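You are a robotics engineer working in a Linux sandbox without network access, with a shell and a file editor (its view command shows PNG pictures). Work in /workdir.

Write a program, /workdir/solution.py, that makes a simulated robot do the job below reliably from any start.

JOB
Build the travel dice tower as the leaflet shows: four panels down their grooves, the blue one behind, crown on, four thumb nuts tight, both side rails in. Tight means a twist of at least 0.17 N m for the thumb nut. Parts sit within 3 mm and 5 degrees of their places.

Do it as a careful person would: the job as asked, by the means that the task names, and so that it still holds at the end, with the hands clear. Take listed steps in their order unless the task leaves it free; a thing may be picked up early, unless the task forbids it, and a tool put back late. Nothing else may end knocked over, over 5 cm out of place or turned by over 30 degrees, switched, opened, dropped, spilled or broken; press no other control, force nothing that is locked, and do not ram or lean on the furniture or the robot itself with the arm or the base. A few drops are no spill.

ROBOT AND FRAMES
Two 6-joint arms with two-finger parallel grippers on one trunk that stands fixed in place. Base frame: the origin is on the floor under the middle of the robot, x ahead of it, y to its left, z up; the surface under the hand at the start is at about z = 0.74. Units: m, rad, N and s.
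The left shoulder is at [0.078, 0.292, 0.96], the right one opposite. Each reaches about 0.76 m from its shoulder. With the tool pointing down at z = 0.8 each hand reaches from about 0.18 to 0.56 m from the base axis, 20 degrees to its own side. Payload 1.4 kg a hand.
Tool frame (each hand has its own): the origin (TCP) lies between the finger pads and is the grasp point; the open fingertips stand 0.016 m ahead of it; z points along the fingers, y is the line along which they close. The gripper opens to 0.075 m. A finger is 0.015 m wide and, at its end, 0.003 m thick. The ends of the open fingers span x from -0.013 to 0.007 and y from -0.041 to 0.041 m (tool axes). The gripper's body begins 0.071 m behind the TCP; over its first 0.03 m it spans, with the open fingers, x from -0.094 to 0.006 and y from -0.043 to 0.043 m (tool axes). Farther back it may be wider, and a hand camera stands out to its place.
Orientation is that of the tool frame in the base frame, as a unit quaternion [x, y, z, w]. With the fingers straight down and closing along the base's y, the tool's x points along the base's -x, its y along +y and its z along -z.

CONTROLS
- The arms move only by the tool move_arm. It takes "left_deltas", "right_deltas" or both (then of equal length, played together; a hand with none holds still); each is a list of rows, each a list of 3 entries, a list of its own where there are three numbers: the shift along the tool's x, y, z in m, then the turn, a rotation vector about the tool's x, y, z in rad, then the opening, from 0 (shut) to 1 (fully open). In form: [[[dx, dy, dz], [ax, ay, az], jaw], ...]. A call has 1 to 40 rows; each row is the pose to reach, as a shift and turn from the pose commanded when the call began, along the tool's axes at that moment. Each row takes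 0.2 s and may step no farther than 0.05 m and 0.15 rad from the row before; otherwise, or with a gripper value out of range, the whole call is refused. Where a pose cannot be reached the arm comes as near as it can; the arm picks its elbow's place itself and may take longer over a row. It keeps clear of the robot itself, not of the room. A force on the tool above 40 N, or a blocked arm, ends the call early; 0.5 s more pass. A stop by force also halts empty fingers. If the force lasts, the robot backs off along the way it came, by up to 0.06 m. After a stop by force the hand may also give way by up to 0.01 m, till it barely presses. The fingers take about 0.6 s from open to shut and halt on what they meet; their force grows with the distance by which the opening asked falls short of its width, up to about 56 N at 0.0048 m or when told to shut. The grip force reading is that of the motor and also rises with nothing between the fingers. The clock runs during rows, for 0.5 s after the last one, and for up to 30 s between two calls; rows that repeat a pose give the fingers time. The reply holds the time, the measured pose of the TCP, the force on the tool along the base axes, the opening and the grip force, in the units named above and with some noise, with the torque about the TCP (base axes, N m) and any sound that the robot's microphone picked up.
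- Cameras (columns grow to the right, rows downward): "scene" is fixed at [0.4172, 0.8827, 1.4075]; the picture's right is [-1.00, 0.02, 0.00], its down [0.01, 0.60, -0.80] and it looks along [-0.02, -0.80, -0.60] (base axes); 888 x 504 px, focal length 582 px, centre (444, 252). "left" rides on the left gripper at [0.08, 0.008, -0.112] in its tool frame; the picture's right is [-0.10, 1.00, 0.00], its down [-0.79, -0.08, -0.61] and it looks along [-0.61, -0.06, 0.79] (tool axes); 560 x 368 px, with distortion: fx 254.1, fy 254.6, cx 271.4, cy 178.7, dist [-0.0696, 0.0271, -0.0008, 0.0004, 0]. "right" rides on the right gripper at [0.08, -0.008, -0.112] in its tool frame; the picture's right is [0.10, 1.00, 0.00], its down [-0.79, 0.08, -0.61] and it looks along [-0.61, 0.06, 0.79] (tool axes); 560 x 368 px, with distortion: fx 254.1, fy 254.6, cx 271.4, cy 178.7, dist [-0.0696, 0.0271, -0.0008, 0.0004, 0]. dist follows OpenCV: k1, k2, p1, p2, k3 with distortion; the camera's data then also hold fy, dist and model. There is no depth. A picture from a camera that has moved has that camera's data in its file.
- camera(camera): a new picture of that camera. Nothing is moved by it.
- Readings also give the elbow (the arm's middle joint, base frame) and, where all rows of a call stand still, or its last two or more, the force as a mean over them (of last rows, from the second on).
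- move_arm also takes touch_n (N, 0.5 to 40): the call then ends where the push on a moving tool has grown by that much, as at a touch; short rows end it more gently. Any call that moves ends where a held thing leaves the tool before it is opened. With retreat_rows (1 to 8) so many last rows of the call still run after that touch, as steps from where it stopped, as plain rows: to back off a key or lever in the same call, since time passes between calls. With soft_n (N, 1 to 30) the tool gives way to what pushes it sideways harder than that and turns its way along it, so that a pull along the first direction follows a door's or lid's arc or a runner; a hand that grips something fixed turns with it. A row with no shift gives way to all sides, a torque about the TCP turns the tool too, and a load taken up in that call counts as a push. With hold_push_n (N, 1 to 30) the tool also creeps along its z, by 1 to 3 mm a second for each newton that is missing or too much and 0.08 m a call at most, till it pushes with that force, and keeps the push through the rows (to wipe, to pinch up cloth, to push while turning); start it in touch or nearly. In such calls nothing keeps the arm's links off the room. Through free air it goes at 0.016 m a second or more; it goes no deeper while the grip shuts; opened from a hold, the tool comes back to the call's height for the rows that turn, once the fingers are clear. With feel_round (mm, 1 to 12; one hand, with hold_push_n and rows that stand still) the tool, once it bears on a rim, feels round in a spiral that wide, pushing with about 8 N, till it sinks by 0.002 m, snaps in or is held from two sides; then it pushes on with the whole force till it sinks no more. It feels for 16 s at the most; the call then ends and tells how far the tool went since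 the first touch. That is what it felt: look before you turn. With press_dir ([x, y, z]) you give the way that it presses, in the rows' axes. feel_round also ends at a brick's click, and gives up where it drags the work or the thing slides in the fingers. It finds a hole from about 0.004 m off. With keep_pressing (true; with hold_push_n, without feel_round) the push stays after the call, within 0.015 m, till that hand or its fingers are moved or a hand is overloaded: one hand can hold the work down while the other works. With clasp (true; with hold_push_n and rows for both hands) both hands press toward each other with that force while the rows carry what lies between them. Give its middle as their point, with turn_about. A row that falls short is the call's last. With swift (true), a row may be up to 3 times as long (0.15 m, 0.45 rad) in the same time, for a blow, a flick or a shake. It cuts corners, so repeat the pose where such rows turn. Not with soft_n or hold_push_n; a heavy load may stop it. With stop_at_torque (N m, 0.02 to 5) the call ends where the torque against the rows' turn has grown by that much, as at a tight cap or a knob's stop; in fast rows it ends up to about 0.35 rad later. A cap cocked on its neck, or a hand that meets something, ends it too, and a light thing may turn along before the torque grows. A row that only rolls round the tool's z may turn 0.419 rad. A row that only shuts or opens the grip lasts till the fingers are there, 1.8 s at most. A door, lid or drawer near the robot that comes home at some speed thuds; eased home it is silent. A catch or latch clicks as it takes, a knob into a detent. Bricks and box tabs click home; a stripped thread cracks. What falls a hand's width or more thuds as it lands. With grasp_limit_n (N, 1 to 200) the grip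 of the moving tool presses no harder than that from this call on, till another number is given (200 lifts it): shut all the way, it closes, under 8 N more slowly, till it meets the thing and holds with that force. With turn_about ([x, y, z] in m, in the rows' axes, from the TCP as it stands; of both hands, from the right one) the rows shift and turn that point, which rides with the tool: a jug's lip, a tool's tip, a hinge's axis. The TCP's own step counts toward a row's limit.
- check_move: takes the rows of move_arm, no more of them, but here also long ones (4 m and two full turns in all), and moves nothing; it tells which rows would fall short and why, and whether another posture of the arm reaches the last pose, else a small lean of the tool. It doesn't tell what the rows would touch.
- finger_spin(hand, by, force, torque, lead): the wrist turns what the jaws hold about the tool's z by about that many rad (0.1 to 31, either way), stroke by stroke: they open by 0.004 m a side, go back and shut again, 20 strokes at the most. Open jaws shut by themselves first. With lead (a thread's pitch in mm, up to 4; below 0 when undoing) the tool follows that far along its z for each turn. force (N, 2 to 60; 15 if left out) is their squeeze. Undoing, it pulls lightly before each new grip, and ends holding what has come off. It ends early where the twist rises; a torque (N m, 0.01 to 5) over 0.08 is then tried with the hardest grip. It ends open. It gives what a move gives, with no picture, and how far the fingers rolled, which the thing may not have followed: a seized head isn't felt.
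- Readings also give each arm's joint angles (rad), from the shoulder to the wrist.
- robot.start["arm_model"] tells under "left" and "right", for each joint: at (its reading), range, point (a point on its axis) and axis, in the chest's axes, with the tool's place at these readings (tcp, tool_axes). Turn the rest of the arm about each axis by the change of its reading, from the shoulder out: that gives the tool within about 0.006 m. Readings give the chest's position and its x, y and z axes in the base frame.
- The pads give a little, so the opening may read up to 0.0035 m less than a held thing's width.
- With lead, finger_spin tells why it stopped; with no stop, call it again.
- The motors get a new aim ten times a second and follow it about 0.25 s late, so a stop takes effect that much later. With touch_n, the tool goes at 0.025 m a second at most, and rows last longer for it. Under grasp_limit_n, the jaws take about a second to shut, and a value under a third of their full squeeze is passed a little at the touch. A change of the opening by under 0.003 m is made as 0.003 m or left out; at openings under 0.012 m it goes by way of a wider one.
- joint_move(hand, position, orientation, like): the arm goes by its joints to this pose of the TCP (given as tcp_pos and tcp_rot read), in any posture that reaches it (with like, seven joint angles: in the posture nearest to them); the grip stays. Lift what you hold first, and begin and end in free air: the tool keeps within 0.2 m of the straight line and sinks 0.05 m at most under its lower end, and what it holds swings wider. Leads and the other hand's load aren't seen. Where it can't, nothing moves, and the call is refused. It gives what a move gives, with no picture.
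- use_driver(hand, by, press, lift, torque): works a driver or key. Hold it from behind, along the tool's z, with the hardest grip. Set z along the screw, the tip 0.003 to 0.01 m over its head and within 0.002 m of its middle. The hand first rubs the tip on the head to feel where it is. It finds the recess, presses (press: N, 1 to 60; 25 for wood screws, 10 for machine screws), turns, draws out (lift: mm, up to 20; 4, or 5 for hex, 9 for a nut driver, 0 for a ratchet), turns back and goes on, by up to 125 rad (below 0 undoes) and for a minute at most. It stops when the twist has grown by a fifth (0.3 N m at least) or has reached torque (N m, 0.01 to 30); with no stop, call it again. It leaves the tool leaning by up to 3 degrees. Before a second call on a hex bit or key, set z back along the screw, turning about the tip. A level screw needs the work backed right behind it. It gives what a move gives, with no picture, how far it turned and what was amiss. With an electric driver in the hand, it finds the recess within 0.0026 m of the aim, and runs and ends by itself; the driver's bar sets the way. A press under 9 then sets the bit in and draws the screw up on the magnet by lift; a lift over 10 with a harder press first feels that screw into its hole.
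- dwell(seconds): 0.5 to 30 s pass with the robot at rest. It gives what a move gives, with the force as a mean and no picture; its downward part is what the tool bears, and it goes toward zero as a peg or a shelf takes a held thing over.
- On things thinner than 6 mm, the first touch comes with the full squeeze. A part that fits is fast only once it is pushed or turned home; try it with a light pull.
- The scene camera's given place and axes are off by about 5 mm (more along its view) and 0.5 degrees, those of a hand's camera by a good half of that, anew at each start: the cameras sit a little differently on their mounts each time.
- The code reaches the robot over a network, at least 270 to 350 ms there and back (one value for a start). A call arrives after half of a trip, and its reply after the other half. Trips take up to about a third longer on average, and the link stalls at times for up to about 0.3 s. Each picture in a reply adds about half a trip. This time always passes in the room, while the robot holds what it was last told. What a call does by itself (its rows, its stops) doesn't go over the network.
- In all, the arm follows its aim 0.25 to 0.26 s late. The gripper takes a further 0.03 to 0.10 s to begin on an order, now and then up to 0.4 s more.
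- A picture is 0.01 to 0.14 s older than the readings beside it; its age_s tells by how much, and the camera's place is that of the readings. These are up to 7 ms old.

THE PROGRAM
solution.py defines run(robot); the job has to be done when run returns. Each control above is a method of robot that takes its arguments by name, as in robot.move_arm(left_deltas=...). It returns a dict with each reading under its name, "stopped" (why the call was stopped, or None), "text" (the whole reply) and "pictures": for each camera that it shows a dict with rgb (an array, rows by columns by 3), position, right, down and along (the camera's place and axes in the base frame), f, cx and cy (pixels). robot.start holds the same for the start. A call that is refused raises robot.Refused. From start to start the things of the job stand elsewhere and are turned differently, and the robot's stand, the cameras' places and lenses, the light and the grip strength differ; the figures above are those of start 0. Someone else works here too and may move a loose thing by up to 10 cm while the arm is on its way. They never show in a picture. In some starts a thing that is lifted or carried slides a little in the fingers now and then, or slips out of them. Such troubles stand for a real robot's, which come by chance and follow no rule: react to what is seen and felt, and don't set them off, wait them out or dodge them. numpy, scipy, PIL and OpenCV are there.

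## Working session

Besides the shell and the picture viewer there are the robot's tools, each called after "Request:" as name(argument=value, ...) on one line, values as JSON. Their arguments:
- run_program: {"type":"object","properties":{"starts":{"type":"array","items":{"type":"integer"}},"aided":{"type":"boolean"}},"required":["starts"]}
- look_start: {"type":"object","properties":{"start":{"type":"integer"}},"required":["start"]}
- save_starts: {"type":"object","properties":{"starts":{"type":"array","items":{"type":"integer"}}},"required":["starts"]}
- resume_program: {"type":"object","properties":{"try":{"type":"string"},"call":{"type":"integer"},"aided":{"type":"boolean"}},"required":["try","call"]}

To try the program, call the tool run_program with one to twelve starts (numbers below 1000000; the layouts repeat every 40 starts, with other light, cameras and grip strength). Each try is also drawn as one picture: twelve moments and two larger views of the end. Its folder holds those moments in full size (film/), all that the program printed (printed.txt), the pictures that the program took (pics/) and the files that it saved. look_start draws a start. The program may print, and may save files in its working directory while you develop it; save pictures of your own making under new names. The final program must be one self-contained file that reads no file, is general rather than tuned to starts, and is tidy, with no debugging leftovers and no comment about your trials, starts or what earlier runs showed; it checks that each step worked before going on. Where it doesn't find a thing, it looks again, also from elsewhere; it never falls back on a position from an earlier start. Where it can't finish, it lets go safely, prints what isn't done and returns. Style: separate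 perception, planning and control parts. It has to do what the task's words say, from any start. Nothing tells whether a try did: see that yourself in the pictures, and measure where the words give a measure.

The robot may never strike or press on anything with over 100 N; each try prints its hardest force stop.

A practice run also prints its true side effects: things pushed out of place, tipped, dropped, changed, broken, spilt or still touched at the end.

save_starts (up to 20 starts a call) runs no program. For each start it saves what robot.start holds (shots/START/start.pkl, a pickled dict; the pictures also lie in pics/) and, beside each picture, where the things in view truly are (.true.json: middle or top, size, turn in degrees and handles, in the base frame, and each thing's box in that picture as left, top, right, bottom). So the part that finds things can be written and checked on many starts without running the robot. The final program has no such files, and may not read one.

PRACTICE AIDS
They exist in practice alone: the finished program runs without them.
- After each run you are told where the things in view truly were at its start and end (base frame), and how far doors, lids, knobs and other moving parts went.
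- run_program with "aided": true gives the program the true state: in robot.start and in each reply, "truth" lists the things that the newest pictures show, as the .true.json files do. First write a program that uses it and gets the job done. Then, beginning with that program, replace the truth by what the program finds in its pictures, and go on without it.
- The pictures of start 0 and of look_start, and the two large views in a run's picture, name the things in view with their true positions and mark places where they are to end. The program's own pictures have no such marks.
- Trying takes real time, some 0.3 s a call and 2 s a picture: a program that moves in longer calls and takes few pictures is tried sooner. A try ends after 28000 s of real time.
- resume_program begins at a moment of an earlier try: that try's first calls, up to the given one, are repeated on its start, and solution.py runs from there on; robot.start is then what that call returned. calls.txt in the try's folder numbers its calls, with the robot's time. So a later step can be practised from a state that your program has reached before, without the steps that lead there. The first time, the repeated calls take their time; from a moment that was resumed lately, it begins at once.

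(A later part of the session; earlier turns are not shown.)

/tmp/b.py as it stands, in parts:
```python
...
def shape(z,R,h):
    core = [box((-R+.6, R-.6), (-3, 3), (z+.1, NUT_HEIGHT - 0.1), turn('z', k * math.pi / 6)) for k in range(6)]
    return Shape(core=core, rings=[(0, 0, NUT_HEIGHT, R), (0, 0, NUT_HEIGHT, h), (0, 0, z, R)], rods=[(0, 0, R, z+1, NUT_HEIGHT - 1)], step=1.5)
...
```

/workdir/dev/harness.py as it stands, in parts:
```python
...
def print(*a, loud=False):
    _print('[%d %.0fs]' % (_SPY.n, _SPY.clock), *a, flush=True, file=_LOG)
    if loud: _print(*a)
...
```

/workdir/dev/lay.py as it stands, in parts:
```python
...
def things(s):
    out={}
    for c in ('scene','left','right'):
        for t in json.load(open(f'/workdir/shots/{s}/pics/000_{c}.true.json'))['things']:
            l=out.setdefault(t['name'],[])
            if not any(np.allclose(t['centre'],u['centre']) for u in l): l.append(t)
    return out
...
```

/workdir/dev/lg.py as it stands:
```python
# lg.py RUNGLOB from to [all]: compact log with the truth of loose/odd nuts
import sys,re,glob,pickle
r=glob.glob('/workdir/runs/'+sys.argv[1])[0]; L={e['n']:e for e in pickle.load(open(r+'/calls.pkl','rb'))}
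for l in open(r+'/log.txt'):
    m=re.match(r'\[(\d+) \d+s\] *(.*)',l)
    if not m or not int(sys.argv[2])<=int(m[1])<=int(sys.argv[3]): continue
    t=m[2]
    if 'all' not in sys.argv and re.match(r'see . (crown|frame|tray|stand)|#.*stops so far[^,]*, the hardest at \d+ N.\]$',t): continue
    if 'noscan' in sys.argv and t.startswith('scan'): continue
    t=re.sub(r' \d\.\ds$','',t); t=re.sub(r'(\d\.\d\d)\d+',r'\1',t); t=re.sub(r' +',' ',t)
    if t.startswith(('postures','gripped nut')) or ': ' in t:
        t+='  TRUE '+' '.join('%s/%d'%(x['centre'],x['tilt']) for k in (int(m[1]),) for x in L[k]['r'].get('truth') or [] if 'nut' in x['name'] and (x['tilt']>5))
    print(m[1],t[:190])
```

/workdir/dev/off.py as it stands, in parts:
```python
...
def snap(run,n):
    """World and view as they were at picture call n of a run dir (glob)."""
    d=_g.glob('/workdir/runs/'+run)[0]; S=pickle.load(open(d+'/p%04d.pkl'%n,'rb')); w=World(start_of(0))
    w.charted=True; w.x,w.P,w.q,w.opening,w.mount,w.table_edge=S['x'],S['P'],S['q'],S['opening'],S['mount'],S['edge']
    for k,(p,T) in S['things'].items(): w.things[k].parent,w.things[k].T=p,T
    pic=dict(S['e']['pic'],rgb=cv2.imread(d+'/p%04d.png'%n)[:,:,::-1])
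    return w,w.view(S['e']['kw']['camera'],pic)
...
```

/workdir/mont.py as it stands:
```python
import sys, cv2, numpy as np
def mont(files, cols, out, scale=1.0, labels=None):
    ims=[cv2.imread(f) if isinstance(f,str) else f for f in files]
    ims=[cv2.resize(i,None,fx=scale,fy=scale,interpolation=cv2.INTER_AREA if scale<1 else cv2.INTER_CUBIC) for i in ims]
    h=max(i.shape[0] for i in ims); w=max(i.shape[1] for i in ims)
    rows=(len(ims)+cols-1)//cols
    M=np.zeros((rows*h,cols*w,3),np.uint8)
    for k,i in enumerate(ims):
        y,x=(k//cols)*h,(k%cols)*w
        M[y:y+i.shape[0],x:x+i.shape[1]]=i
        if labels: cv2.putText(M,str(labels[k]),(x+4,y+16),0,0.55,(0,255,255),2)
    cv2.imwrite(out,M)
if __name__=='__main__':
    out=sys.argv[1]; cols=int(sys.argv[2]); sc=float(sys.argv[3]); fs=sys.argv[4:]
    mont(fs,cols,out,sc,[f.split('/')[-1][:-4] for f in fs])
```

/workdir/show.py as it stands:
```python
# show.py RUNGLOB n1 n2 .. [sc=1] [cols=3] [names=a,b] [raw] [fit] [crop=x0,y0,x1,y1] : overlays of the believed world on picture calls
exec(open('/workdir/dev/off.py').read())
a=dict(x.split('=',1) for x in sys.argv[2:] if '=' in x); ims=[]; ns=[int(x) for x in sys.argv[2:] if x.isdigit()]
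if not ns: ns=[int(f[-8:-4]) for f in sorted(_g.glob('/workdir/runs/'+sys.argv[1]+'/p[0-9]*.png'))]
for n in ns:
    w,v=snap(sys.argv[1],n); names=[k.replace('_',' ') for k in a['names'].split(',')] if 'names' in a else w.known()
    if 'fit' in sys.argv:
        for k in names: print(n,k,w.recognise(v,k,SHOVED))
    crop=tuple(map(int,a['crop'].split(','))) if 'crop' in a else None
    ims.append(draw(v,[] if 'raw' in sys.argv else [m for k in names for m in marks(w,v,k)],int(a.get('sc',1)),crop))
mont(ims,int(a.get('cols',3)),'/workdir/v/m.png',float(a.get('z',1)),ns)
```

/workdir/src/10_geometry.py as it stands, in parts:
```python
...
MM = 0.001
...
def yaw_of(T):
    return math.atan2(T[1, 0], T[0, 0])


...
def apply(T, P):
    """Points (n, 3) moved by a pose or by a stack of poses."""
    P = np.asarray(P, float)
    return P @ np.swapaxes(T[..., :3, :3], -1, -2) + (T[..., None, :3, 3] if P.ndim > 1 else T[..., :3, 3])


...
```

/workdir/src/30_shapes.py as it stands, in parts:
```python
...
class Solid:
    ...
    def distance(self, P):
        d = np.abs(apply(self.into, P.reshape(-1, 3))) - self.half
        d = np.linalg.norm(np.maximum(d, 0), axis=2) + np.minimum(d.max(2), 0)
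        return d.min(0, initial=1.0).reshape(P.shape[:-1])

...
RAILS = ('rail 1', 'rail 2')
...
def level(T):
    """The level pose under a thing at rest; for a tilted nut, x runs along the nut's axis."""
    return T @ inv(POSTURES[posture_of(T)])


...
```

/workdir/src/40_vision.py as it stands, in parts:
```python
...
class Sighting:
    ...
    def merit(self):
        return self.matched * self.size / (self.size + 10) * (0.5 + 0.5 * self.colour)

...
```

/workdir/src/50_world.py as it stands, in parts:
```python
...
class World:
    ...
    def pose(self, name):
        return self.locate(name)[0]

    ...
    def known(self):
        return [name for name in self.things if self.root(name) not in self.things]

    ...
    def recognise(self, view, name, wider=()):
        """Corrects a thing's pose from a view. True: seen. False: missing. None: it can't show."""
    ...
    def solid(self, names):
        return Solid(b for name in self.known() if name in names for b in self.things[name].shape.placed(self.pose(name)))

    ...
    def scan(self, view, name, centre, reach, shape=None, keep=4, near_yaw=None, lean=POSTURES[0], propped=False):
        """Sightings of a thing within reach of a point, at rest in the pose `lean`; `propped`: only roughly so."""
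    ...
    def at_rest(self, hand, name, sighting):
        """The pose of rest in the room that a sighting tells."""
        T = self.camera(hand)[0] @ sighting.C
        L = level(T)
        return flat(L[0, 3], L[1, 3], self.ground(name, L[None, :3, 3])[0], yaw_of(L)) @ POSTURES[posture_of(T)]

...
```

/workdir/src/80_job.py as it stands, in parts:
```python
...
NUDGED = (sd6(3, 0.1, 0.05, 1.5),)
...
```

Request:
run_program(starts=[172,198,181,189,167,168,176,188,190,162,195,160], aided=true)

```text
start 172: the program ran to its end; ended at 1445 s after 629 calls; force stops 0; side effects: none; picture: runs/033_start172/film.png
truly, at the start (base frame, m): tower frame middle [0.452, -0.024, 0.827], turned -89.0 degrees; short yellow panel middle [0.358, 0.329, 0.798], turned -101.0 degrees; clear panel middle [0.36, 0.21, 0.815], turned -101.0 degrees; blue panel middle [0.466, 0.308, 0.815], turned -101.0 degrees; tall red panel middle [0.418, 0.199, 0.814], turned -101.0 degrees; square crown middle [0.453, -0.272, 0.752], turned -88.0 degrees; side rail middle [0.365, -0.39, 0.761], turned -88.0 degrees; side rail middle [0.36, -0.264, 0.761], turned -88.0 degrees; thumb nut middle [0.495, -0.37, 0.753], turned -88.0 degrees; thumb nut middle [0.497, -0.426, 0.753], turned -88.0 degrees; thumb nut middle [0.437, -0.372, 0.753], turned -88.0 degrees; thumb nut middle [0.439, -0.428, 0.753], turned -88.0 degrees; fittings tray middle [0.433, -0.325, 0.746], turned -88.0 degrees; panel stand middle [0.401, 0.261, 0.753], turned -101.0 degrees; travel tower leaflet middle [0.708, -0.249, 0.873], turned -86.0 degrees
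truly, at the end (base frame, m): tower frame middle [0.309, -0.025, 0.827], turned -90.0 degrees; short yellow panel middle [0.31, 0.009, 0.841], turned 180.0 degrees; clear panel middle [0.265, 0.03, 0.825], turned -90.0 degrees; blue panel middle [0.355, 0.029, 0.825], turned 90.0 degrees; tall red panel middle [0.31, 0.051, 0.825], turned 0.0 degrees; square crown middle [0.31, 0.031, 0.899], turned 180.0 degrees; side rail middle [0.354, -0.077, 0.766], turned 90.0 degrees; side rail middle [0.264, -0.077, 0.766], turned -90.0 degrees; thumb nut middle [0.265, 0.075, 0.912], turned -148.0 degrees; thumb nut middle [0.264, -0.015, 0.912], turned -148.0 degrees; thumb nut middle [0.355, 0.075, 0.912], turned -120.0 degrees; thumb nut middle [0.354, -0.015, 0.912], turned -149.0 degrees; panel stand middle [0.401, 0.261, 0.753], turned -101.0 degrees; fittings tray middle [0.433, -0.325, 0.746], turned -88.0 degrees; red t-shirt middle [0.644, 0.527, 0.79], its own corners (two of the hem, then the upper outer ends) [[0.601, 0.428, 0.746], [0.619, 0.46, 0.745], [0.684, 0.43, 0.774], [0.669, 0.43, 0.748]], the middle of its top edge [0.666, 0.585, 0.823], 12% lying open
ALL DONE

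start 198: the program ran to its end; ended at 1723 s after 706 calls; force stops 0; side effects: none; picture: runs/033_start198/film.png
truly, at the start (base frame, m): tower frame middle [0.379, -0.023, 0.827], turned -66.0 degrees; short yellow panel middle [0.374, 0.31, 0.798], turned -91.0 degrees; clear panel middle [0.396, 0.193, 0.815], turned -91.0 degrees; blue panel middle [0.484, 0.307, 0.815], turned -91.0 degrees; tall red panel middle [0.456, 0.192, 0.814], turned -91.0 degrees; square crown middle [0.463, -0.278, 0.752], turned -93.0 degrees; side rail middle [0.364, -0.388, 0.761], turned -93.0 degrees; side rail middle [0.371, -0.262, 0.761], turned -93.0 degrees; thumb nut middle [0.509, -0.369, 0.753], turned -106.0 degrees; thumb nut middle [0.501, -0.441, 0.753], turned -63.0 degrees; thumb nut middle [0.446, -0.365, 0.753], turned 10.0 degrees; thumb nut middle [0.435, -0.432, 0.753], turned -93.0 degrees; fittings tray middle [0.438, -0.329, 0.746], turned -93.0 degrees; panel stand middle [0.428, 0.25, 0.753], turned -91.0 degrees; travel tower leaflet middle [0.72, -0.236, 0.873], turned -99.0 degrees; red t-shirt middle [0.644, 0.526, 0.79], its own corners (two of the hem, then the upper outer ends) [[0.601, 0.428, 0.746], [0.619, 0.46, 0.745], [0.684, 0.43, 0.774], [0.669, 0.43, 0.748]], the middle of its top edge [0.666, 0.584, 0.823], 12% lying open
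truly, at the end (base frame, m): tower frame middle [0.298, -0.001, 0.827], turned -88.0 degrees; short yellow panel middle [0.298, 0.033, 0.841], turned -178.0 degrees; clear panel middle [0.252, 0.053, 0.825], turned -88.0 degrees; blue panel middle [0.342, 0.055, 0.825], turned 92.0 degrees; tall red panel middle [0.297, 0.075, 0.825], turned 2.0 degrees; square crown middle [0.297, 0.055, 0.899], turned 91.0 degrees; side rail middle [0.255, -0.054, 0.766], turned 92.0 degrees; side rail middle [0.345, -0.052, 0.766], turned -89.0 degrees; thumb nut middle [0.251, 0.098, 0.912], turned -2.0 degrees; thumb nut middle [0.253, 0.008, 0.912], turned 179.0 degrees; thumb nut middle [0.341, 0.1, 0.912], turned 10.0 degrees; thumb nut middle [0.343, 0.01, 0.912], turned -129.0 degrees; fittings tray middle [0.438, -0.329, 0.746], turned -93.0 degrees; panel stand middle [0.428, 0.25, 0.753], turned -91.0 degrees; red t-shirt middle [0.644, 0.526, 0.79], its own corners (two of the hem, then the upper outer ends) [[0.601, 0.428, 0.746], [0.619, 0.46, 0.745], [0.684, 0.43, 0.774], [0.669, 0.43, 0.748]], the middle of its top edge [0.666, 0.584, 0.823], 12% lying open
fit the nut 1: the nut 1 is not where it was
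fit the nut 1: the right arm stopped: stopped in row 5 (right hand): the held thing left the tool; the commanded pose is now the measured one
ALL DONE

start 181: the program ran to its end; ended at 1504 s after 636 calls; force stops 0; side effects: none; picture: runs/033_start181/film.png
truly, at the start (base frame, m): tower frame middle [0.393, 0.057, 0.827], turned -17.0 degrees; short yellow panel middle [0.366, 0.378, 0.798], turned -78.0 degrees; clear panel middle [0.414, 0.27, 0.815], turned -78.0 degrees; blue panel middle [0.474, 0.4, 0.815], turned -78.0 degrees; tall red panel middle [0.473, 0.282, 0.814], turned -78.0 degrees; square crown middle [0.465, -0.171, 0.752], turned -78.0 degrees; side rail middle [0.399, -0.302, 0.761], turned -78.0 degrees; side rail middle [0.373, -0.179, 0.761], turned -78.0 degrees; thumb nut middle [0.524, -0.259, 0.753], turned -78.0 degrees; thumb nut middle [0.536, -0.314, 0.753], turned -78.0 degrees; thumb nut middle [0.467, -0.272, 0.753], turned -78.0 degrees; thumb nut middle [0.479, -0.326, 0.753], turned -78.0 degrees; panel stand middle [0.432, 0.332, 0.753], turned -78.0 degrees; fittings tray middle [0.455, -0.226, 0.746], turned -78.0 degrees
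truly, at the end (base frame, m): tower frame middle [0.312, 0.04, 0.827], turned -91.0 degrees; short yellow panel middle [0.313, 0.074, 0.841], turned 179.0 degrees; clear panel middle [0.269, 0.096, 0.825], turned -91.0 degrees; blue panel middle [0.359, 0.094, 0.825], turned 89.0 degrees; tall red panel middle [0.314, 0.115, 0.825], turned -1.0 degrees; square crown middle [0.314, 0.094, 0.899], turned 179.0 degrees; side rail middle [0.357, -0.012, 0.766], turned 89.0 degrees; side rail middle [0.267, -0.011, 0.766], turned -91.0 degrees; thumb nut middle [0.359, 0.139, 0.912], turned -110.0 degrees; thumb nut middle [0.269, 0.141, 0.912], turned -108.0 degrees; thumb nut middle [0.267, 0.051, 0.912], turned -135.0 degrees; thumb nut middle [0.357, 0.049, 0.912], turned -136.0 degrees; panel stand middle [0.432, 0.332, 0.753], turned -78.0 degrees; fittings tray middle [0.455, -0.226, 0.746], turned -78.0 degrees
ALL DONE

start 189: the program ran to its end; ended at 2847 s after 1048 calls; force stops 0; side effects: none; picture: runs/033_start189/film.png
truly, at the start (base frame, m): tower frame middle [0.408, 0.075, 0.827], turned 129.0 degrees; short yellow panel middle [0.385, 0.408, 0.798], turned -90.0 degrees; clear panel middle [0.41, 0.292, 0.815], turned -90.0 degrees; blue panel middle [0.495, 0.408, 0.815], turned -90.0 degrees; tall red panel middle [0.469, 0.292, 0.814], turned -90.0 degrees; square crown middle [0.479, -0.17, 0.752], turned -91.0 degrees; side rail middle [0.385, -0.283, 0.761], turned -91.0 degrees; side rail middle [0.387, -0.157, 0.761], turned -91.0 degrees; thumb nut middle [0.516, -0.269, 0.753], turned -91.0 degrees; thumb nut middle [0.528, -0.312, 0.753], turned -166.0 degrees; thumb nut middle [0.458, -0.268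, 0.753], turned -91.0 degrees; thumb nut middle [0.457, -0.324, 0.753], turned -91.0 degrees; panel stand middle [0.44, 0.35, 0.753], turned -90.0 degrees; fittings tray middle [0.456, -0.221, 0.746], turned -91.0 degrees
truly, at the end (base frame, m): tower frame middle [0.305, 0.056, 0.827], turned -90.0 degrees; short yellow panel middle [0.306, 0.09, 0.841], turned 180.0 degrees; clear panel middle [0.261, 0.112, 0.825], turned 90.0 degrees; blue panel middle [0.351, 0.111, 0.825], turned 90.0 degrees; tall red panel middle [0.305, 0.132, 0.825], turned 0.0 degrees; square crown middle [0.306, 0.112, 0.899], turned 180.0 degrees; side rail middle [0.26, 0.004, 0.766], turned -90.0 degrees; side rail middle [0.35, 0.004, 0.766], turned -90.0 degrees; thumb nut middle [0.26, 0.156, 0.912], turned -3.0 degrees; thumb nut middle [0.26, 0.066, 0.912], turned -169.0 degrees; thumb nut middle [0.35, 0.156, 0.912], turned 131.0 degrees; thumb nut middle [0.35, 0.066, 0.912], turned 30.0 degrees; panel stand middle [0.44, 0.35, 0.753], turned -90.0 degrees; fittings tray middle [0.456, -0.221, 0.746], turned -91.0 degrees
fit the nut 1: the nut 1 is not where it was
fit the nut 2: the nut 2 is not seen well enough over its seat
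fit the nut 2: the nut 2 cannot be seen well enough over the frame
fit the nut 2: the nut 2 is not seen in its place
fit the nut 2: not found: nut 2
fit the nut 2: the nut 2 is not where it was
fit the nut 4: the nut 4 is not where it was
ALL DONE

start 167: the program ran to its end; ended at 1458 s after 652 calls; force stops 0; side effects: none; picture: runs/033_start167/film.png
truly, at the start (base frame, m): tower frame middle [0.322, 0.081, 0.827], turned 65.0 degrees; short yellow panel middle [0.285, 0.408, 0.798], turned -90.0 degrees; clear panel middle [0.31, 0.292, 0.815], turned -90.0 degrees; blue panel middle [0.395, 0.408, 0.815], turned -90.0 degrees; tall red panel middle [0.369, 0.292, 0.814], turned -90.0 degrees; square crown middle [0.372, -0.173, 0.752], turned -90.0 degrees; side rail middle [0.28, -0.288, 0.761], turned -90.0 degrees; side rail middle [0.28, -0.162, 0.761], turned -90.0 degrees; thumb nut middle [0.401, -0.261, 0.753], turned 103.0 degrees; thumb nut middle [0.411, -0.328, 0.753], turned -90.0 degrees; thumb nut middle [0.361, -0.274, 0.753], turned 86.0 degrees; thumb nut middle [0.363, -0.324, 0.753], turned -157.0 degrees; fittings tray middle [0.35, -0.225, 0.746], turned -90.0 degrees; panel stand middle [0.34, 0.35, 0.753], turned -90.0 degrees
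truly, at the end (base frame, m): tower frame middle [0.292, 0.062, 0.827], turned -90.0 degrees; short yellow panel middle [0.292, 0.096, 0.841], turned 180.0 degrees; clear panel middle [0.247, 0.117, 0.825], turned -90.0 degrees; blue panel middle [0.337, 0.116, 0.825], turned 90.0 degrees; tall red panel middle [0.292, 0.138, 0.825], turned 0.0 degrees; square crown middle [0.292, 0.118, 0.899], turned 179.0 degrees; side rail middle [0.246, 0.011, 0.766], turned -91.0 degrees; side rail middle [0.336, 0.01, 0.766], turned -91.0 degrees; thumb nut middle [0.247, 0.162, 0.912], turned 80.0 degrees; thumb nut middle [0.337, 0.162, 0.912], turned -97.0 degrees; thumb nut middle [0.337, 0.072, 0.912], turned 55.0 degrees; thumb nut middle [0.247, 0.072, 0.912], turned 143.0 degrees; panel stand middle [0.34, 0.35, 0.753], turned -90.0 degrees; fittings tray middle [0.35, -0.225, 0.746], turned -90.0 degrees; red t-shirt middle [0.544, 0.626, 0.79], its own corners (two of the hem, then the upper outer ends) [[0.501, 0.528, 0.746], [0.519, 0.56, 0.745], [0.584, 0.53, 0.774], [0.569, 0.53, 0.748]], the middle of its top edge [0.566, 0.684, 0.823], 12% lying open; washing basket middle [0.55, 0.63, 0.782], turned 180.0 degrees
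fit the rail 1: the rail 1 did not go in
ALL DONE

start 168: the program ran to its end; ended at 1550 s after 640 calls; force stops 0; side effects: none; picture: runs/033_start168/film.png
truly, at the start (base frame, m): tower frame middle [0.451, -0.02, 0.827], turned -117.0 degrees; short yellow panel middle [0.385, 0.308, 0.798], turned -90.0 degrees; clear panel middle [0.41, 0.192, 0.815], turned -90.0 degrees; blue panel middle [0.495, 0.308, 0.815], turned -90.0 degrees; tall red panel middle [0.469, 0.192, 0.814], turned -90.0 degrees; square crown middle [0.483, -0.272, 0.752], turned -90.0 degrees; side rail middle [0.39, -0.386, 0.761], turned -90.0 degrees; side rail middle [0.391, -0.26, 0.761], turned -90.0 degrees; thumb nut middle [0.505, -0.385, 0.753], turned -54.0 degrees; thumb nut middle [0.509, -0.438, 0.753], turned -55.0 degrees; thumb nut middle [0.463, -0.37, 0.753], turned -90.0 degrees; thumb nut middle [0.463, -0.426, 0.753], turned -90.0 degrees; panel stand middle [0.44, 0.25, 0.753], turned -90.0 degrees; fittings tray middle [0.461, -0.323, 0.746], turned -90.0 degrees; red t-shirt middle [0.644, 0.526, 0.79], its own corners (two of the hem, then the upper outer ends) [[0.601, 0.428, 0.746], [0.619, 0.46, 0.745], [0.684, 0.43, 0.774], [0.669, 0.43, 0.748]], the middle of its top edge [0.666, 0.584, 0.823], 12% lying open; washing basket middle [0.65, 0.53, 0.782], turned 180.0 degrees
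truly, at the end (base frame, m): tower frame middle [0.312, -0.007, 0.827], turned -90.0 degrees; short yellow panel middle [0.312, 0.027, 0.841], turned 180.0 degrees; clear panel middle [0.267, 0.048, 0.825], turned -90.0 degrees; blue panel middle [0.357, 0.048, 0.825], turned 90.0 degrees; tall red panel middle [0.312, 0.069, 0.825], turned 0.0 degrees; square crown middle [0.312, 0.049, 0.899], turned 180.0 degrees; side rail middle [0.357, -0.06, 0.766], turned 90.0 degrees; side rail middle [0.267, -0.059, 0.766], turned -90.0 degrees; thumb nut middle [0.267, 0.003, 0.912], turned -159.0 degrees; thumb nut middle [0.357, 0.093, 0.912], turned -54.0 degrees; thumb nut middle [0.267, 0.093, 0.912], turned -123.0 degrees; thumb nut middle [0.357, 0.003, 0.912], turned -125.0 degrees; fittings tray middle [0.461, -0.323, 0.746], turned -90.0 degrees; panel stand middle [0.44, 0.25, 0.753], turned -90.0 degrees; red t-shirt middle [0.644, 0.526, 0.79], its own corners (two of the hem, then the upper outer ends) [[0.601, 0.428, 0.746], [0.619, 0.46, 0.745], [0.684, 0.43, 0.774], [0.669, 0.43, 0.748]], the middle of its top edge [0.666, 0.584, 0.823], 12% lying open
ALL DONE

start 176: the program ran to its end; ended at 1453 s after 614 calls; force stops 0; side effects: none; picture: runs/033_start176/film.png
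truly, at the start (base frame, m): tower frame middle [0.351, -0.017, 0.827], turned 49.0 degrees; short yellow panel middle [0.335, 0.308, 0.798], turned -90.0 degrees; clear panel middle [0.36, 0.192, 0.815], turned -90.0 degrees; blue panel middle [0.445, 0.308, 0.815], turned -90.0 degrees; tall red panel middle [0.419, 0.192, 0.814], turned -90.0 degrees; square crown middle [0.429, -0.261, 0.752], turned -88.0 degrees; side rail middle [0.341, -0.379, 0.761], turned -88.0 degrees; side rail middle [0.337, -0.253, 0.761], turned -88.0 degrees; thumb nut middle [0.457, -0.377, 0.753], turned 87.0 degrees; thumb nut middle [0.474, -0.414, 0.753], turned -88.0 degrees; thumb nut middle [0.414, -0.36, 0.753], turned -88.0 degrees; thumb nut middle [0.416, -0.416, 0.753], turned -88.0 degrees; fittings tray middle [0.409, -0.314, 0.746], turned -88.0 degrees; panel stand middle [0.39, 0.25, 0.753], turned -90.0 degrees; red t-shirt middle [0.594, 0.526, 0.79], its own corners (two of the hem, then the upper outer ends) [[0.551, 0.428, 0.746], [0.569, 0.46, 0.745], [0.634, 0.43, 0.774], [0.619, 0.43, 0.748]], the middle of its top edge [0.616, 0.584, 0.823], 12% lying open; travel tower leaflet middle [0.656, -0.303, 0.873], turned -83.0 degrees
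truly, at the end (base frame, m): tower frame middle [0.283, -0.002, 0.827], turned -90.0 degrees; short yellow panel middle [0.283, 0.032, 0.841], turned -180.0 degrees; clear panel middle [0.239, 0.053, 0.825], turned -90.0 degrees; blue panel middle [0.328, 0.053, 0.825], turned 90.0 degrees; tall red panel middle [0.284, 0.074, 0.825], turned 0.0 degrees; square crown middle [0.284, 0.053, 0.899], turned -179.0 degrees; side rail middle [0.239, -0.053, 0.766], turned 90.0 degrees; side rail middle [0.329, -0.054, 0.766], turned -90.0 degrees; thumb nut middle [0.328, 0.098, 0.912], turned 74.0 degrees; thumb nut middle [0.238, 0.008, 0.912], turned -158.0 degrees; thumb nut middle [0.238, 0.098, 0.912], turned -122.0 degrees; thumb nut middle [0.328, 0.008, 0.912], turned -128.0 degrees; fittings tray middle [0.409, -0.314, 0.746], turned -88.0 degrees; panel stand middle [0.39, 0.25, 0.753], turned -90.0 degrees; red t-shirt middle [0.594, 0.526, 0.79], its own corners (two of the hem, then the upper outer ends) [[0.551, 0.428, 0.746], [0.569, 0.46, 0.745], [0.634, 0.43, 0.774], [0.619, 0.43, 0.748]], the middle of its top edge [0.616, 0.584, 0.823], 12% lying open; washing basket middle [0.6, 0.53, 0.782], turned 180.0 degrees
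ALL DONE

start 188: the program ran to its end; ended at 1661 s after 668 calls; force stops 0; side effects: none; picture: runs/033_start188/film.png
truly, at the start (base frame, m): tower frame middle [0.415, -0.016, 0.827], turned 104.0 degrees; short yellow panel middle [0.335, 0.308, 0.798], turned -90.0 degrees; clear panel middle [0.36, 0.192, 0.815], turned -90.0 degrees; blue panel middle [0.445, 0.308, 0.815], turned -90.0 degrees; tall red panel middle [0.419, 0.192, 0.814], turned -90.0 degrees; square crown middle [0.401, -0.276, 0.752], turned -84.0 degrees; side rail middle [0.322, -0.4, 0.761], turned -84.0 degrees; side rail middle [0.308, -0.275, 0.761], turned -84.0 degrees; thumb nut middle [0.45, -0.37, 0.753], turned -84.0 degrees; thumb nut middle [0.456, -0.426, 0.753], turned -84.0 degrees; thumb nut middle [0.395, -0.387, 0.753], turned -139.0 degrees; thumb nut middle [0.399, -0.432, 0.753], turned -84.0 degrees; fittings tray middle [0.384, -0.33, 0.746], turned -84.0 degrees; panel stand middle [0.39, 0.25, 0.753], turned -90.0 degrees; travel tower leaflet middle [0.7, -0.245, 0.873], turned -89.0 degrees
truly, at the end (base frame, m): tower frame middle [0.289, -0.012, 0.827], turned -90.0 degrees; short yellow panel middle [0.289, 0.022, 0.841], turned -180.0 degrees; clear panel middle [0.244, 0.043, 0.825], turned -90.0 degrees; blue panel middle [0.334, 0.043, 0.825], turned 90.0 degrees; tall red panel middle [0.289, 0.064, 0.825], turned 0.0 degrees; square crown middle [0.29, 0.043, 0.899], turned -180.0 degrees; side rail middle [0.334, -0.064, 0.766], turned 90.0 degrees; side rail middle [0.244, -0.064, 0.766], turned -90.0 degrees; thumb nut middle [0.334, -0.002, 0.912], turned -114.0 degrees; thumb nut middle [0.334,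 0.088, 0.912], turned -2.0 degrees; fittings tray middle [0.384, -0.33, 0.746], turned -84.0 degrees; panel stand middle [0.39, 0.25, 0.753], turned -90.0 degrees; red t-shirt middle [0.594, 0.526, 0.79], its own corners (two of the hem, then the upper outer ends) [[0.551, 0.428, 0.746], [0.569, 0.46, 0.745], [0.634, 0.43, 0.774], [0.619, 0.43, 0.748]], the middle of its top edge [0.616, 0.584, 0.823], 12% lying open; washing basket middle [0.6, 0.53, 0.782], turned 180.0 degrees
fit the nut 2: the fingers missed the nut 2
fit the nut 3: the nut 3 is not where it was
ALL DONE

start 190: the program ran to its end; ended at 1038 s after 357 calls; force stops 0; side effects: none; picture: runs/033_start190/film.png
truly, at the start (base frame, m): tower frame middle [0.331, 0.125, 0.827], turned -75.0 degrees; short yellow panel middle [0.318, 0.46, 0.798], turned -92.0 degrees; clear panel middle [0.338, 0.343, 0.815], turned -92.0 degrees; blue panel middle [0.428, 0.455, 0.815], turned -92.0 degrees; tall red panel middle [0.398, 0.341, 0.814], turned -92.0 degrees; square crown middle [0.429, -0.127, 0.752], turned -84.0 degrees; side rail middle [0.349, -0.25, 0.761], turned -84.0 degrees; side rail middle [0.337, -0.125, 0.761], turned -84.0 degrees; thumb nut middle [0.478, -0.222, 0.753], turned -84.0 degrees; thumb nut middle [0.483, -0.277, 0.753], turned -84.0 degrees; thumb nut middle [0.424, -0.215, 0.753], turned 9.0 degrees; thumb nut middle [0.426, -0.283, 0.753], turned -84.0 degrees; fittings tray middle [0.412, -0.181, 0.746], turned -84.0 degrees; panel stand middle [0.371, 0.4, 0.753], turned -92.0 degrees; travel tower leaflet middle [0.709, -0.097, 0.873], turned -92.0 degrees
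truly, at the end (base frame, m): tower frame middle [0.29, 0.105, 0.827], turned -88.0 degrees; short yellow panel middle [0.288, 0.139, 0.841], turned -178.0 degrees; clear panel middle [0.338, 0.343, 0.815], turned -93.0 degrees; blue panel middle [0.379, 0.447, 0.768], turned -174.0 degrees; tall red panel middle [0.287, 0.181, 0.825], turned 2.0 degrees; square crown middle [0.429, -0.127, 0.752], turned -84.0 degrees; side rail middle [0.349, -0.25, 0.761], turned -84.0 degrees; side rail middle [0.337, -0.125, 0.761], turned -84.0 degrees; thumb nut middle [0.478, -0.222, 0.753], turned -84.0 degrees; thumb nut middle [0.483, -0.277, 0.753], turned -84.0 degrees; thumb nut middle [0.424, -0.215, 0.753], turned 9.0 degrees; thumb nut middle [0.426, -0.283, 0.753], turned -84.0 degrees; panel stand middle [0.371, 0.4, 0.753], turned -93.0 degrees; fittings tray middle [0.412, -0.181, 0.746], turned -84.0 degrees
find the kit: not found: rail 2
find the kit: not found: rail 2
find the kit: not found: rail 2
fit the blue: the blue cannot be seen well enough over the frame
fit the blue: the blue is not seen well enough over its seat
fit the blue: the blue cannot be seen well enough over the frame
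fit the blue: the blue did not go in
fit the blue: the blue cannot be seen well enough over the frame
fit the blue: the blue is not where it was
fit the blue: the fallen blue cannot be taken up
NOT DONE fit the blue

start 162: the program ran to its end; ended at 1462 s after 633 calls; force stops 0; side effects: none; picture: runs/033_start162/film.png
truly, at the start (base frame, m): tower frame middle [0.461, -0.087, 0.827], turned 4.0 degrees; short yellow panel middle [0.431, 0.263, 0.798], turned -90.0 degrees; clear panel middle [0.457, 0.147, 0.815], turned -90.0 degrees; blue panel middle [0.541, 0.263, 0.815], turned -90.0 degrees; tall red panel middle [0.516, 0.147, 0.814], turned -90.0 degrees; square crown middle [0.534, -0.323, 0.752], turned -92.0 degrees; side rail middle [0.437, -0.434, 0.761], turned -92.0 degrees; side rail middle [0.443, -0.308, 0.761], turned -92.0 degrees; thumb nut middle [0.569, -0.424, 0.753], turned -92.0 degrees; thumb nut middle [0.566, -0.48, 0.753], turned -92.0 degrees; thumb nut middle [0.511, -0.422, 0.753], turned -92.0 degrees; thumb nut middle [0.508, -0.477, 0.753], turned -92.0 degrees; panel stand middle [0.486, 0.205, 0.753], turned -90.0 degrees; fittings tray middle [0.51, -0.374, 0.746], turned -92.0 degrees
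truly, at the end (base frame, m): tower frame middle [0.352, -0.064, 0.827], turned -90.0 degrees; short yellow panel middle [0.352, -0.03, 0.841], turned -180.0 degrees; clear panel middle [0.306, -0.01, 0.825], turned -90.0 degrees; blue panel middle [0.396, -0.008, 0.825], turned -90.0 degrees; tall red panel middle [0.352, 0.012, 0.825], turned 0.0 degrees; square crown middle [0.352, -0.01, 0.899], turned -89.0 degrees; side rail middle [0.308, -0.116, 0.766], turned 90.0 degrees; side rail middle [0.398, -0.116, 0.766], turned -90.0 degrees; thumb nut middle [0.396, 0.036, 0.912], turned -89.0 degrees; thumb nut middle [0.307, -0.054, 0.912], turned -91.0 degrees; thumb nut middle [0.397, -0.054, 0.912], turned -153.0 degrees; thumb nut middle [0.306, 0.036, 0.912], turned -127.0 degrees; fittings tray middle [0.51, -0.374, 0.746], turned -92.0 degrees; panel stand middle [0.486, 0.205, 0.753], turned -90.0 degrees
ALL DONE

start 195: the program ran to its end; ended at 1570 s after 684 calls; force stops 0; side effects: none; picture: runs/033_start195/film.png
truly, at the start (base frame, m): tower frame middle [0.506, -0.091, 0.827], turned -78.0 degrees; short yellow panel middle [0.425, 0.234, 0.798], turned -84.0 degrees; clear panel middle [0.461, 0.121, 0.815], turned -84.0 degrees; blue panel middle [0.534, 0.245, 0.815], turned -84.0 degrees; tall red panel middle [0.52, 0.127, 0.814], turned -84.0 degrees; square crown middle [0.522, -0.323, 0.752], turned -90.0 degrees; side rail middle [0.43, -0.438, 0.761], turned -90.0 degrees; side rail middle [0.43, -0.312, 0.761], turned -90.0 degrees; thumb nut middle [0.561, -0.422, 0.753], turned -90.0 degrees; thumb nut middle [0.561, -0.478, 0.753], turned -90.0 degrees; thumb nut middle [0.503, -0.422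, 0.753], turned -90.0 degrees; thumb nut middle [0.503, -0.478, 0.753], turned -90.0 degrees; fittings tray middle [0.5, -0.375, 0.746], turned -90.0 degrees; panel stand middle [0.485, 0.181, 0.753], turned -84.0 degrees; red t-shirt middle [0.694, 0.477, 0.79], its own corners (two of the hem, then the upper outer ends) [[0.651, 0.378, 0.746], [0.669, 0.41, 0.745], [0.734, 0.38, 0.774], [0.719, 0.38, 0.748]], the middle of its top edge [0.716, 0.535, 0.823], 12% lying open
truly, at the end (base frame, m): tower frame middle [0.375, -0.075, 0.827], turned -100.0 degrees; short yellow panel middle [0.381, -0.041, 0.841], turned 170.0 degrees; clear panel middle [0.341, -0.013, 0.825], turned -100.0 degrees; blue panel middle [0.429, -0.028, 0.825], turned -100.0 degrees; tall red panel middle [0.388, 0.0, 0.825], turned -10.0 degrees; square crown middle [0.385, -0.02, 0.899], turned -100.0 degrees; side rail middle [0.321, -0.118, 0.766], turned 80.0 degrees; side rail middle [0.41, -0.134, 0.766], turned 80.0 degrees; thumb nut middle [0.332, -0.057, 0.912], turned -91.0 degrees; thumb nut middle [0.348, 0.032, 0.912], turned -67.0 degrees; thumb nut middle [0.421, -0.073, 0.912], turned -139.0 degrees; thumb nut middle [0.437, 0.015, 0.912], turned -105.0 degrees; fittings tray middle [0.5, -0.375, 0.746], turned -90.0 degrees; panel stand middle [0.485, 0.181, 0.753], turned -84.0 degrees
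ALL DONE

start 160: the program ran to its end; ended at 1574 s after 675 calls; force stops 0; side effects: none; picture: runs/033_start160/film.png
truly, at the start (base frame, m): tower frame middle [0.443, 0.12, 0.827], turned -27.0 degrees; short yellow panel middle [0.378, 0.462, 0.798], turned -92.0 degrees; clear panel middle [0.399, 0.346, 0.815], turned -92.0 degrees; blue panel middle [0.488, 0.459, 0.815], turned -92.0 degrees; tall red panel middle [0.459, 0.344, 0.814], turned -92.0 degrees; square crown middle [0.489, -0.121, 0.752], turned -95.0 degrees; side rail middle [0.398, -0.239, 0.761], turned 59.0 degrees; side rail middle [0.399, -0.102, 0.761], turned -95.0 degrees; thumb nut middle [0.526, -0.232, 0.753], turned 72.0 degrees; thumb nut middle [0.515, -0.279, 0.753], turned -95.0 degrees; thumb nut middle [0.462, -0.218, 0.753], turned -95.0 degrees; thumb nut middle [0.466, -0.288, 0.753], turned 173.0 degrees; fittings tray middle [0.463, -0.171, 0.746], turned -95.0 degrees; panel stand middle [0.431, 0.403, 0.753], turned -92.0 degrees
truly, at the end (base frame, m): tower frame middle [0.335, 0.108, 0.827], turned -71.0 degrees; short yellow panel middle [0.324, 0.14, 0.841], turned -161.0 degrees; clear panel middle [0.275, 0.144, 0.825], turned 109.0 degrees; blue panel middle [0.36, 0.174, 0.825], turned 109.0 degrees; tall red panel middle [0.31, 0.179, 0.825], turned 19.0 degrees; square crown middle [0.317, 0.159, 0.899], turned -161.0 degrees; side rail middle [0.31, 0.043, 0.766], turned 109.0 degrees; side rail middle [0.395, 0.073, 0.766], turned -71.0 degrees; thumb nut middle [0.374, 0.132, 0.912], turned 27.0 degrees; thumb nut middle [0.344, 0.217, 0.912], turned 168.0 degrees; thumb nut middle [0.259, 0.187, 0.912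], turned -104.0 degrees; thumb nut middle [0.289, 0.102, 0.912], turned 136.0 degrees; panel stand middle [0.431, 0.403, 0.753], turned -92.0 degrees; fittings tray middle [0.463, -0.171, 0.746], turned -95.0 degrees
fit the nut 1: the nut 1 is not where it was
ALL DONE
```

```bash
cd /workdir; python dev/lg.py 033_start190 0 175 all | cut -c1-170 | grep -v "scan nut\|scan crown" | head -120
```

```text
0 ===== learn the cameras
0 ===== find the kit
2 scan tray 0.82 0.64 0.51 0.49
4 see r tray True (0.76 n665 c1.0 s14) moved 19.0 2.5
6 scan stand 0.50 0.49
8 scan stand 0.68
10 see l stand True (0.93 n310 c1.0 s3) moved 1.5 0.3
13 scan frame 0.77 0.77 0.35
15 see l frame True (0.72 n1205 c1.0 s9) moved 3.1 0.4
18 see r frame True (0.76 n1483 c1.0 s45) moved 4.3 0.5
18 see r tray True (0.78 n212 c1.0 s22) moved 3.3 0.4
18 see r stand True (0.76 n144 c1.0 s7) moved 2.4 1.2
20 see r tray True (0.92 n348 c1.0 s8) moved 0.2 0.0
20 scan rail 1 0.61 0.60 0.54 0.52 0.51 0.49 0.47 0.39
22 see r tray True (0.75 n524 c1.0 s13) moved 1.7 0.1
22 see r frame True (0.60 n287 c1.0 s5) moved 0.5 0.1
22 scan rail 1 0.90 0.88 0.62 0.51 0.49 0.39 0.34 0.34
24 see r tray True (0.87 n449 c1.0 s31) moved 0.2 0.1
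24 scan rail 1 0.58 0.55 0.55 0.54 0.50 0.44 0.43 0.43
26 see r tray True (0.81 n420 c1.0 s20) moved 0.1 0.1
26 scan rail 1 0.76 0.66 0.65 0.62 0.57 0.51 0.51 0.43
28 see r tray True (0.70 n361 c1.0 s5) moved 0.1 0.0
28 see r frame True (0.71 n1249 c1.0 s100) moved 3.6 0.2
28 scan rail 2 0.88 0.86 0.73 0.70 0.55 0.54 0.42 0.38
30 see r tray True (0.72 n462 c1.0 s16) moved 0.6 0.0
30 see r frame True (0.78 n117 c1.0 s10) moved 1.7 0.0
30 scan rail 2 0.60 0.49 0.46 0.42 0.37 0.36 0.34 0.33
32 see r tray True (0.89 n405 c1.0 s9) moved 0.4 0.0
32 see r frame True (0.71 n178 c1.0 s7) moved 0.4 0.1
32 scan rail 2 0.84 0.45 0.44 0.39 0.38 0.38 0.37
34 see r tray True (0.87 n579 c1.0 s9) moved 0.2 0.0
34 see r frame True (0.60 n393 c0.7 s3) moved 0.2 0.1
34 scan rail 2 0.57 0.45 0.44 0.41 0.40 0.38 0.32 0.31
36 see r tray True (0.85 n541 c1.0 s16) moved 0.7 0.1
36 see r frame False (0.37 n40 c1.0 s1) (0.41 n40 c1.0 s1) moved 0.0 0.0
36 scan rail 2 0.85 0.67 0.55 0.52 0.43 0.42 0.41
38 see r tray True (0.90 n492 c1.0 s8) moved 0.2 0.0
38 scan rail 2 0.59 0.53 0.53 0.50 0.49 0.45 0.44 0.37
40 see r tray True (0.80 n327 c1.0 s24) moved 0.6 0.1
40 see r frame True (0.75 n549 c0.9 s37) moved 1.2 0.1
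40 scan rail 2 0.84 0.76 0.66 0.65 0.65 0.58 0.53
42 see r tray True (0.85 n489 c1.0 s10) moved 0.4 0.0
42 scan rail 2 0.82 0.77 0.65 0.51 0.46 0.41 0.39 0.35
44 see r tray True (0.87 n366 c1.0 s18) moved 0.2 0.0
44 see r frame True (0.49 n101 c1.0 s0) (0.79 n108 c1.0 s40) moved 1.7 0.1
44 scan rail 2 0.78 0.62 0.59 0.59 0.58 0.50 0.42 0.41
46 see r tray True (0.90 n376 c1.0 s6) moved 0.0 0.0
46 scan rail 2 0.59 0.58 0.48 0.47 0.36 0.35 0.35 0.33
48 see r tray True (0.69 n439 c1.0 s15) moved 0.4 0.1
48 see r frame True (0.50 n1024 c0.5 s18) moved 0.4 0.1
48 scan rail 2 0.82 0.78 0.77 0.49 0.48 0.47 0.41 0.34
50 see r tray True (0.90 n559 c1.0 s9) moved 0.2 0.0
50 scan rail 2 0.51 0.45 0.45 0.44 0.40 0.39 0.36 0.32
52 see r tray True (0.87 n315 c1.0 s5) moved 0.0 0.0
52 see r frame True (0.72 n407 c1.0 s29) moved 0.6 0.0
52 scan rail 2 0.76 0.66 0.62 0.60 0.53 0.49 0.47 0.42
54 see r tray True (0.82 n553 c1.0 s5) moved 0.0 0.0
54 scan rail 2 0.54 0.49 0.47 0.46 0.45 0.43 0.41 0.38
54 find the kit: not found: rail 2  TRUE 
58 see r frame True (0.80 n1523 c1.0 s18) moved 0.5 0.1
58 see r tray True (0.78 n127 c1.0 s9) moved 0.1 0.0
58 see r stand True (0.88 n207 c1.0 s13) moved 1.0 0.1
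60 see r tray True (0.92 n342 c1.0 s9) moved 0.2 0.0
60 scan rail 2 0.68 0.62 0.55 0.52 0.52 0.49 0.47 0.47
62 see r tray True (0.79 n464 c1.0 s26) moved 0.9 0.1
62 see r frame True (0.58 n434 c0.8 s2) moved 0.0 0.0
62 scan rail 2 0.84 0.61 0.54 0.50 0.50 0.43 0.36
64 see r tray True (0.88 n527 c1.0 s12) moved 0.1 0.0
64 scan rail 2 0.82 0.67 0.57 0.56 0.50 0.42 0.39 0.36
66 see r tray True (0.90 n343 c1.0 s14) moved 0.1 0.0
66 scan rail 2 0.73 0.69 0.67 0.60 0.57 0.53 0.52 0.40
68 see r tray True (0.82 n467 c1.0 s33) moved 0.2 0.0
68 see r frame True (0.78 n1360 c1.0 s51) moved 1.5 0.2
68 scan rail 2 0.85 0.76 0.70 0.57 0.44 0.43 0.43
70 see r tray True (0.78 n491 c1.0 s15) moved 0.3 0.0
70 see r frame True (0.51 n161 c0.3 s3) moved 0.3 0.0
70 scan rail 2 0.77 0.75 0.74 0.71 0.70 0.50 0.42 0.36
72 see r tray True (0.90 n333 c1.0 s10) moved 0.3 0.0
72 see r frame True (0.63 n365 c0.7 s8) moved 0.4 0.0
72 scan rail 2 0.86 0.86 0.47 0.43 0.42 0.41 0.36
74 see r tray True (0.81 n321 c1.0 s10) moved 0.1 0.0
74 scan rail 2 0.48 0.48 0.47 0.46 0.46 0.40 0.33 0.32
76 see r tray True (0.81 n561 c1.0 s9) moved 0.2 0.0
76 see r frame True (0.75 n271 c1.0 s1) moved 0.1 0.0
76 scan rail 2 0.81 0.69 0.68 0.54 0.53 0.44 0.36 0.35
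78 see r tray True (0.93 n552 c1.0 s5) moved 0.1 0.0
78 scan rail 2 0.51 0.46 0.43 0.38 0.38 0.38 0.32 0.32
80 see r tray True (0.86 n311 c1.0 s6) moved 0.1 0.0
80 see r frame True (0.69 n267 c1.0 s5) moved 0.2 0.0
80 scan rail 2 0.80 0.64 0.62 0.59 0.48 0.44 0.42 0.38
82 see r tray True (0.74 n453 c1.0 s10) moved 0.1 0.0
82 see r frame True (0.68 n968 c0.8 s60) moved 2.3 0.1
82 scan rail 2 0.45 0.44 0.44 0.44 0.43 0.43 0.36 0.33
84 see r tray True (0.86 n515 c1.0 s7) moved 0.0 0.0
84 see r frame True (0.73 n269 c1.0 s4) moved 0.2 0.1
84 scan rail 2 0.84 0.83 0.61 0.59 0.58 0.54 0.52 0.48
86 see r tray True (0.82 n406 c1.0 s9) moved 0.1 0.0
86 see r frame True (0.62 n46 c1.0 s3) moved 0.2 0.0
86 scan rail 2 0.57 0.52 0.49 0.44 0.43 0.39 0.34
88 see r tray True (0.89 n363 c1.0 s15) moved 0.2 0.0
88 see r frame True (0.69 n125 c1.0 s14) moved 0.5 0.0
88 scan rail 2 0.85 0.59 0.56 0.55 0.52 0.49 0.44
90 see r tray True (0.81 n390 c1.0 s11) moved 0.2 0.0
90 scan rail 2 0.52 0.49 0.49 0.46 0.45 0.40 0.40 0.39
92 see r tray True (0.93 n360 c1.0 s6) moved 0.0 0.0
92 scan rail 2 0.57 0.53 0.45 0.43 0.39 0.32
94 see r tray True (0.81 n385 c1.0 s7) moved 0.1 0.0
94 scan rail 2 0.92 0.86 0.58 0.58 0.58 0.49 0.42
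94 find the kit: not found: rail 2  TRUE 
98 see r frame True (0.79 n1654 c1.0 s8) moved 0.1 0.1
98 see r tray True (0.62 n177 c1.0 s5) moved 0.1 0.0
98 see r stand True (0.80 n114 c1.0 s5) moved 0.2 0.1
100 see r tray True (0.91 n409 c1.0 s3) moved 0.1 0.0
100 see r frame True (0.77 n189 c1.0 s6) moved 0.1 0.0
100 scan rail 2 0.74 0.61 0.60 0.53 0.51 0.48 0.48 0.48
102 see r tray True (0.82 n492 c1.0 s10) moved 0.1 0.0
102 scan rail 2 0.75 0.61 0.56 0.51 0.43 0.42 0.34 0.33
104 see r tray True (0.76 n436 c1.0 s13) moved 0.2 0.0
104 see r frame True (0.48 n1473 c0.7 s18) (0.62 n1467 c0.8 s81) moved 2.9 0.1
104 scan rail 2 0.70 0.68 0.57 0.57 0.55 0.55 0.54 0.48
```

```bash
cd /workdir && cat > /tmp/t.py <<'EOF'
exec(open('/workdir/dev/off.py').read())
for n in (26,28,94,160):
    f=sorted(_g.glob('/workdir/runs/033_start190/p*.pkl')); m=min(int(x[-8:-4]) for x in f if int(x[-8:-4])>=n)
    w,v=snap('033_start190',m)
    print(m,[(k,w.pose(k)[:3,3],round(math.degrees(yaw_of(w.pose(k))))) for k in w.known() if k in RAILS+('tray','crown')])
w,v=snap('033_start190',28); w.recognise(v,'tray',NUDGED)
for s in w.scan(v,'rail 2',np.array([0.37,-0.19]),0.16,keep=8):
    T=level(w.at_rest('right','rail 2',s)); th=w.things['rail 2']
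    foot = apply(T, th.shape.points * (0.8, 0.8, 0) + (0, 0, 4 * MM))
    print('%.2f c%.2f'%(s.merit(),s.colour),T[:3,3],round(math.degrees(yaw_of(T))),(w.solid(w.things).distance(foot) < 0.5 * MM).mean())
EOF
python /tmp/t.py; python show.py 033_start190 22 26 28 40 cols=2 sc=1; python dev/lg.py 033_start190 95 260 | cut -c1-170 | grep -v "scan\|tray\|stand" | tail -40
```

```text
26 [('tray', array([ 0.412, -0.18 ,  0.74 ]), 95), ('crown', array([ 0.429, -0.122,  0.746]), 5)]
28 [('tray', array([ 0.412, -0.18 ,  0.74 ]), 95), ('crown', array([ 0.429, -0.122,  0.746]), 5), ('rail 1', array([ 0.348, -0.249,  0.746]), 96)]
94 [('tray', array([ 0.411, -0.183,  0.739]), 95), ('crown', array([ 0.428, -0.125,  0.746]), 5), ('rail 1', array([ 0.347, -0.252,  0.746]), 96)]
169 [('tray', array([ 0.412, -0.181,  0.74 ]), 96), ('crown', array([ 0.428, -0.122,  0.746]), 6), ('rail 1', array([ 0.348, -0.25 ,  0.746]), 96), ('rail 2', array([ 0.336, -0.126,  0.746]), 96)]
0.88 c1.00 [ 0.336 -0.121  0.746] 95 0.0
0.87 c1.00 [ 0.336 -0.121  0.746] 95 0.0
0.62 c0.80 [ 0.342 -0.171  0.746] 95 0.23529411764705882
0.52 c1.00 [ 0.38  -0.12   0.746] 93 1.0
0.43 c0.97 [ 0.423 -0.044  0.746] 5 0.5073529411764706
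0.41 c0.77 [ 0.468 -0.064  0.746] 92 0.6102941176470589
0.37 c0.72 [ 0.468 -0.075  0.746] 92 0.8382352941176471
206 gripped red 0.00 [ 0.00 0.00 0.00 -0.00 0.00 0.00]
208 see l red True (0.64 n231 c0.6 s1) moved 0.7 0.4
211 see l red True (0.71 n231 c0.9 s5) moved 0.4 0.1
212 see r red True (0.75 n308 c0.8 s8) moved 1.5 0.9
212 watch [29.49 22.62 8.43 0.11 0.15 0.00] doubt 0.41
214 see l red True (0.75 n229 c0.9 s5) moved 0.2 0.1
215 see r red True (0.72 n310 c0.8 s6) moved 0.3 0.1
215 watch [32.88 -2.32 7.33 0.10 0.16 -0.00] doubt 0.33
219 steer [38.5 -2. -4. 0.1 0.16] -> [34.39 -1.54 -4.35 0.10 0.15 0.00] [0.8, -0.3, 0.1]
220 steer [43.5 0. -4. 0.1 0.08] -> [38.92 -0.03 -3.37 0.11 0.09 0.00] [0.8, -0.1, -0.9]
221 steer [ 40. 0. -16. 0. 0.] -> [ 38.56 0.41 -15.79 0.01 0.00 -0.00] [-2.3, 0.2, -2.4]
222 steer [ 39.5 0. -70.79] -> [ 38.15 -0.25 -70.42 0.01 -0.00 -0.00] [0.0, 0.5, 0.9]
223 steer [ 39.5 0. -125.42] -> [ 37.70 -0.19 -124.96 0.01 -0.00 -0.00] [0.0, 1.1, 0.7]
224 steer [ 39.5 0. -139.5] -> [ 37.34 0.32 -134.95 0.01 -0.00 -0.00] [1.0, -0.5, 5.5]
226 see l red True (0.58 n77 c0.6 s1) moved 0.0 0.0
226 entered [True, True] [[-36.57 -0.12 -0.60]
229 see l red True (0.74 n151 c0.8 s8) moved 1.3 0.4
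230 see r red True (0.78 n136 c1.0 s8) moved 1.4 0.1
230 seated [ 0.00 0. 0. 0.00 -0.00 0.00] 0.04 0.00
230 ===== fit the blue
232 see l blue True (0.81 n140 c1.0 s3) moved 0.3 0.5
237 gripped blue 0.00 [-0.00 0. 0.00 -0.00 0.00 -0.00]
239 see l blue True (0.89 n135 c1.0 s96) moved 5.2 3.9
242 see l blue True (0.91 n138 c1.0 s2) moved 3.6 1.8
243 see r blue True (0.72 n153 c1.0 s51) moved 4.0 2.8
243 watch [31.17 19.37 10.82 0.09 0.19 0.01] doubt 2.18
245 see l blue True (0.88 n121 c1.0 s28) moved 0.8 0.8
246 see r blue True (0.78 n148 c1.0 s142) moved 5.0 1.7
246 watch [32.86 23.82 10.16 0.07 0.20 -0.00] doubt 6.27
248 see l blue True (0.48 n133 c1.0 s9) (0.84 n137 c1.0 s107) moved 4.7 2.9
249 see r blue True (0.73 n166 c1.0 s42) moved 3.7 1.9
249 watch [30.27 19.94 11.41 0.09 0.20 0.01] doubt 2.51
249 fit the blue: the blue cannot be seen well enough over the frame  TRUE 
255 see l blue True (0.85 n125 c1.0 s31) moved 1.8 0.9
256 see r blue True (0.75 n155 c0.9 s29) moved 0.9 1.1
256 watch [29.36 22.47 7.65 0.08 0.13 -0.00] doubt 0.93
258 see l blue True (0.78 n124 c1.0 s4) moved 0.1 0.1
259 see r blue True (0.37 n70 c0.6 s11) (0.62 n73 c1.0 s223) moved 4.9 3.0
259 watch [30.36 -2.91 7.62 0.10 0.19 -0.02] doubt 7.09
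260 see l blue True (0.75 n112 c0.8 s32) moved 5.8 3.3
```

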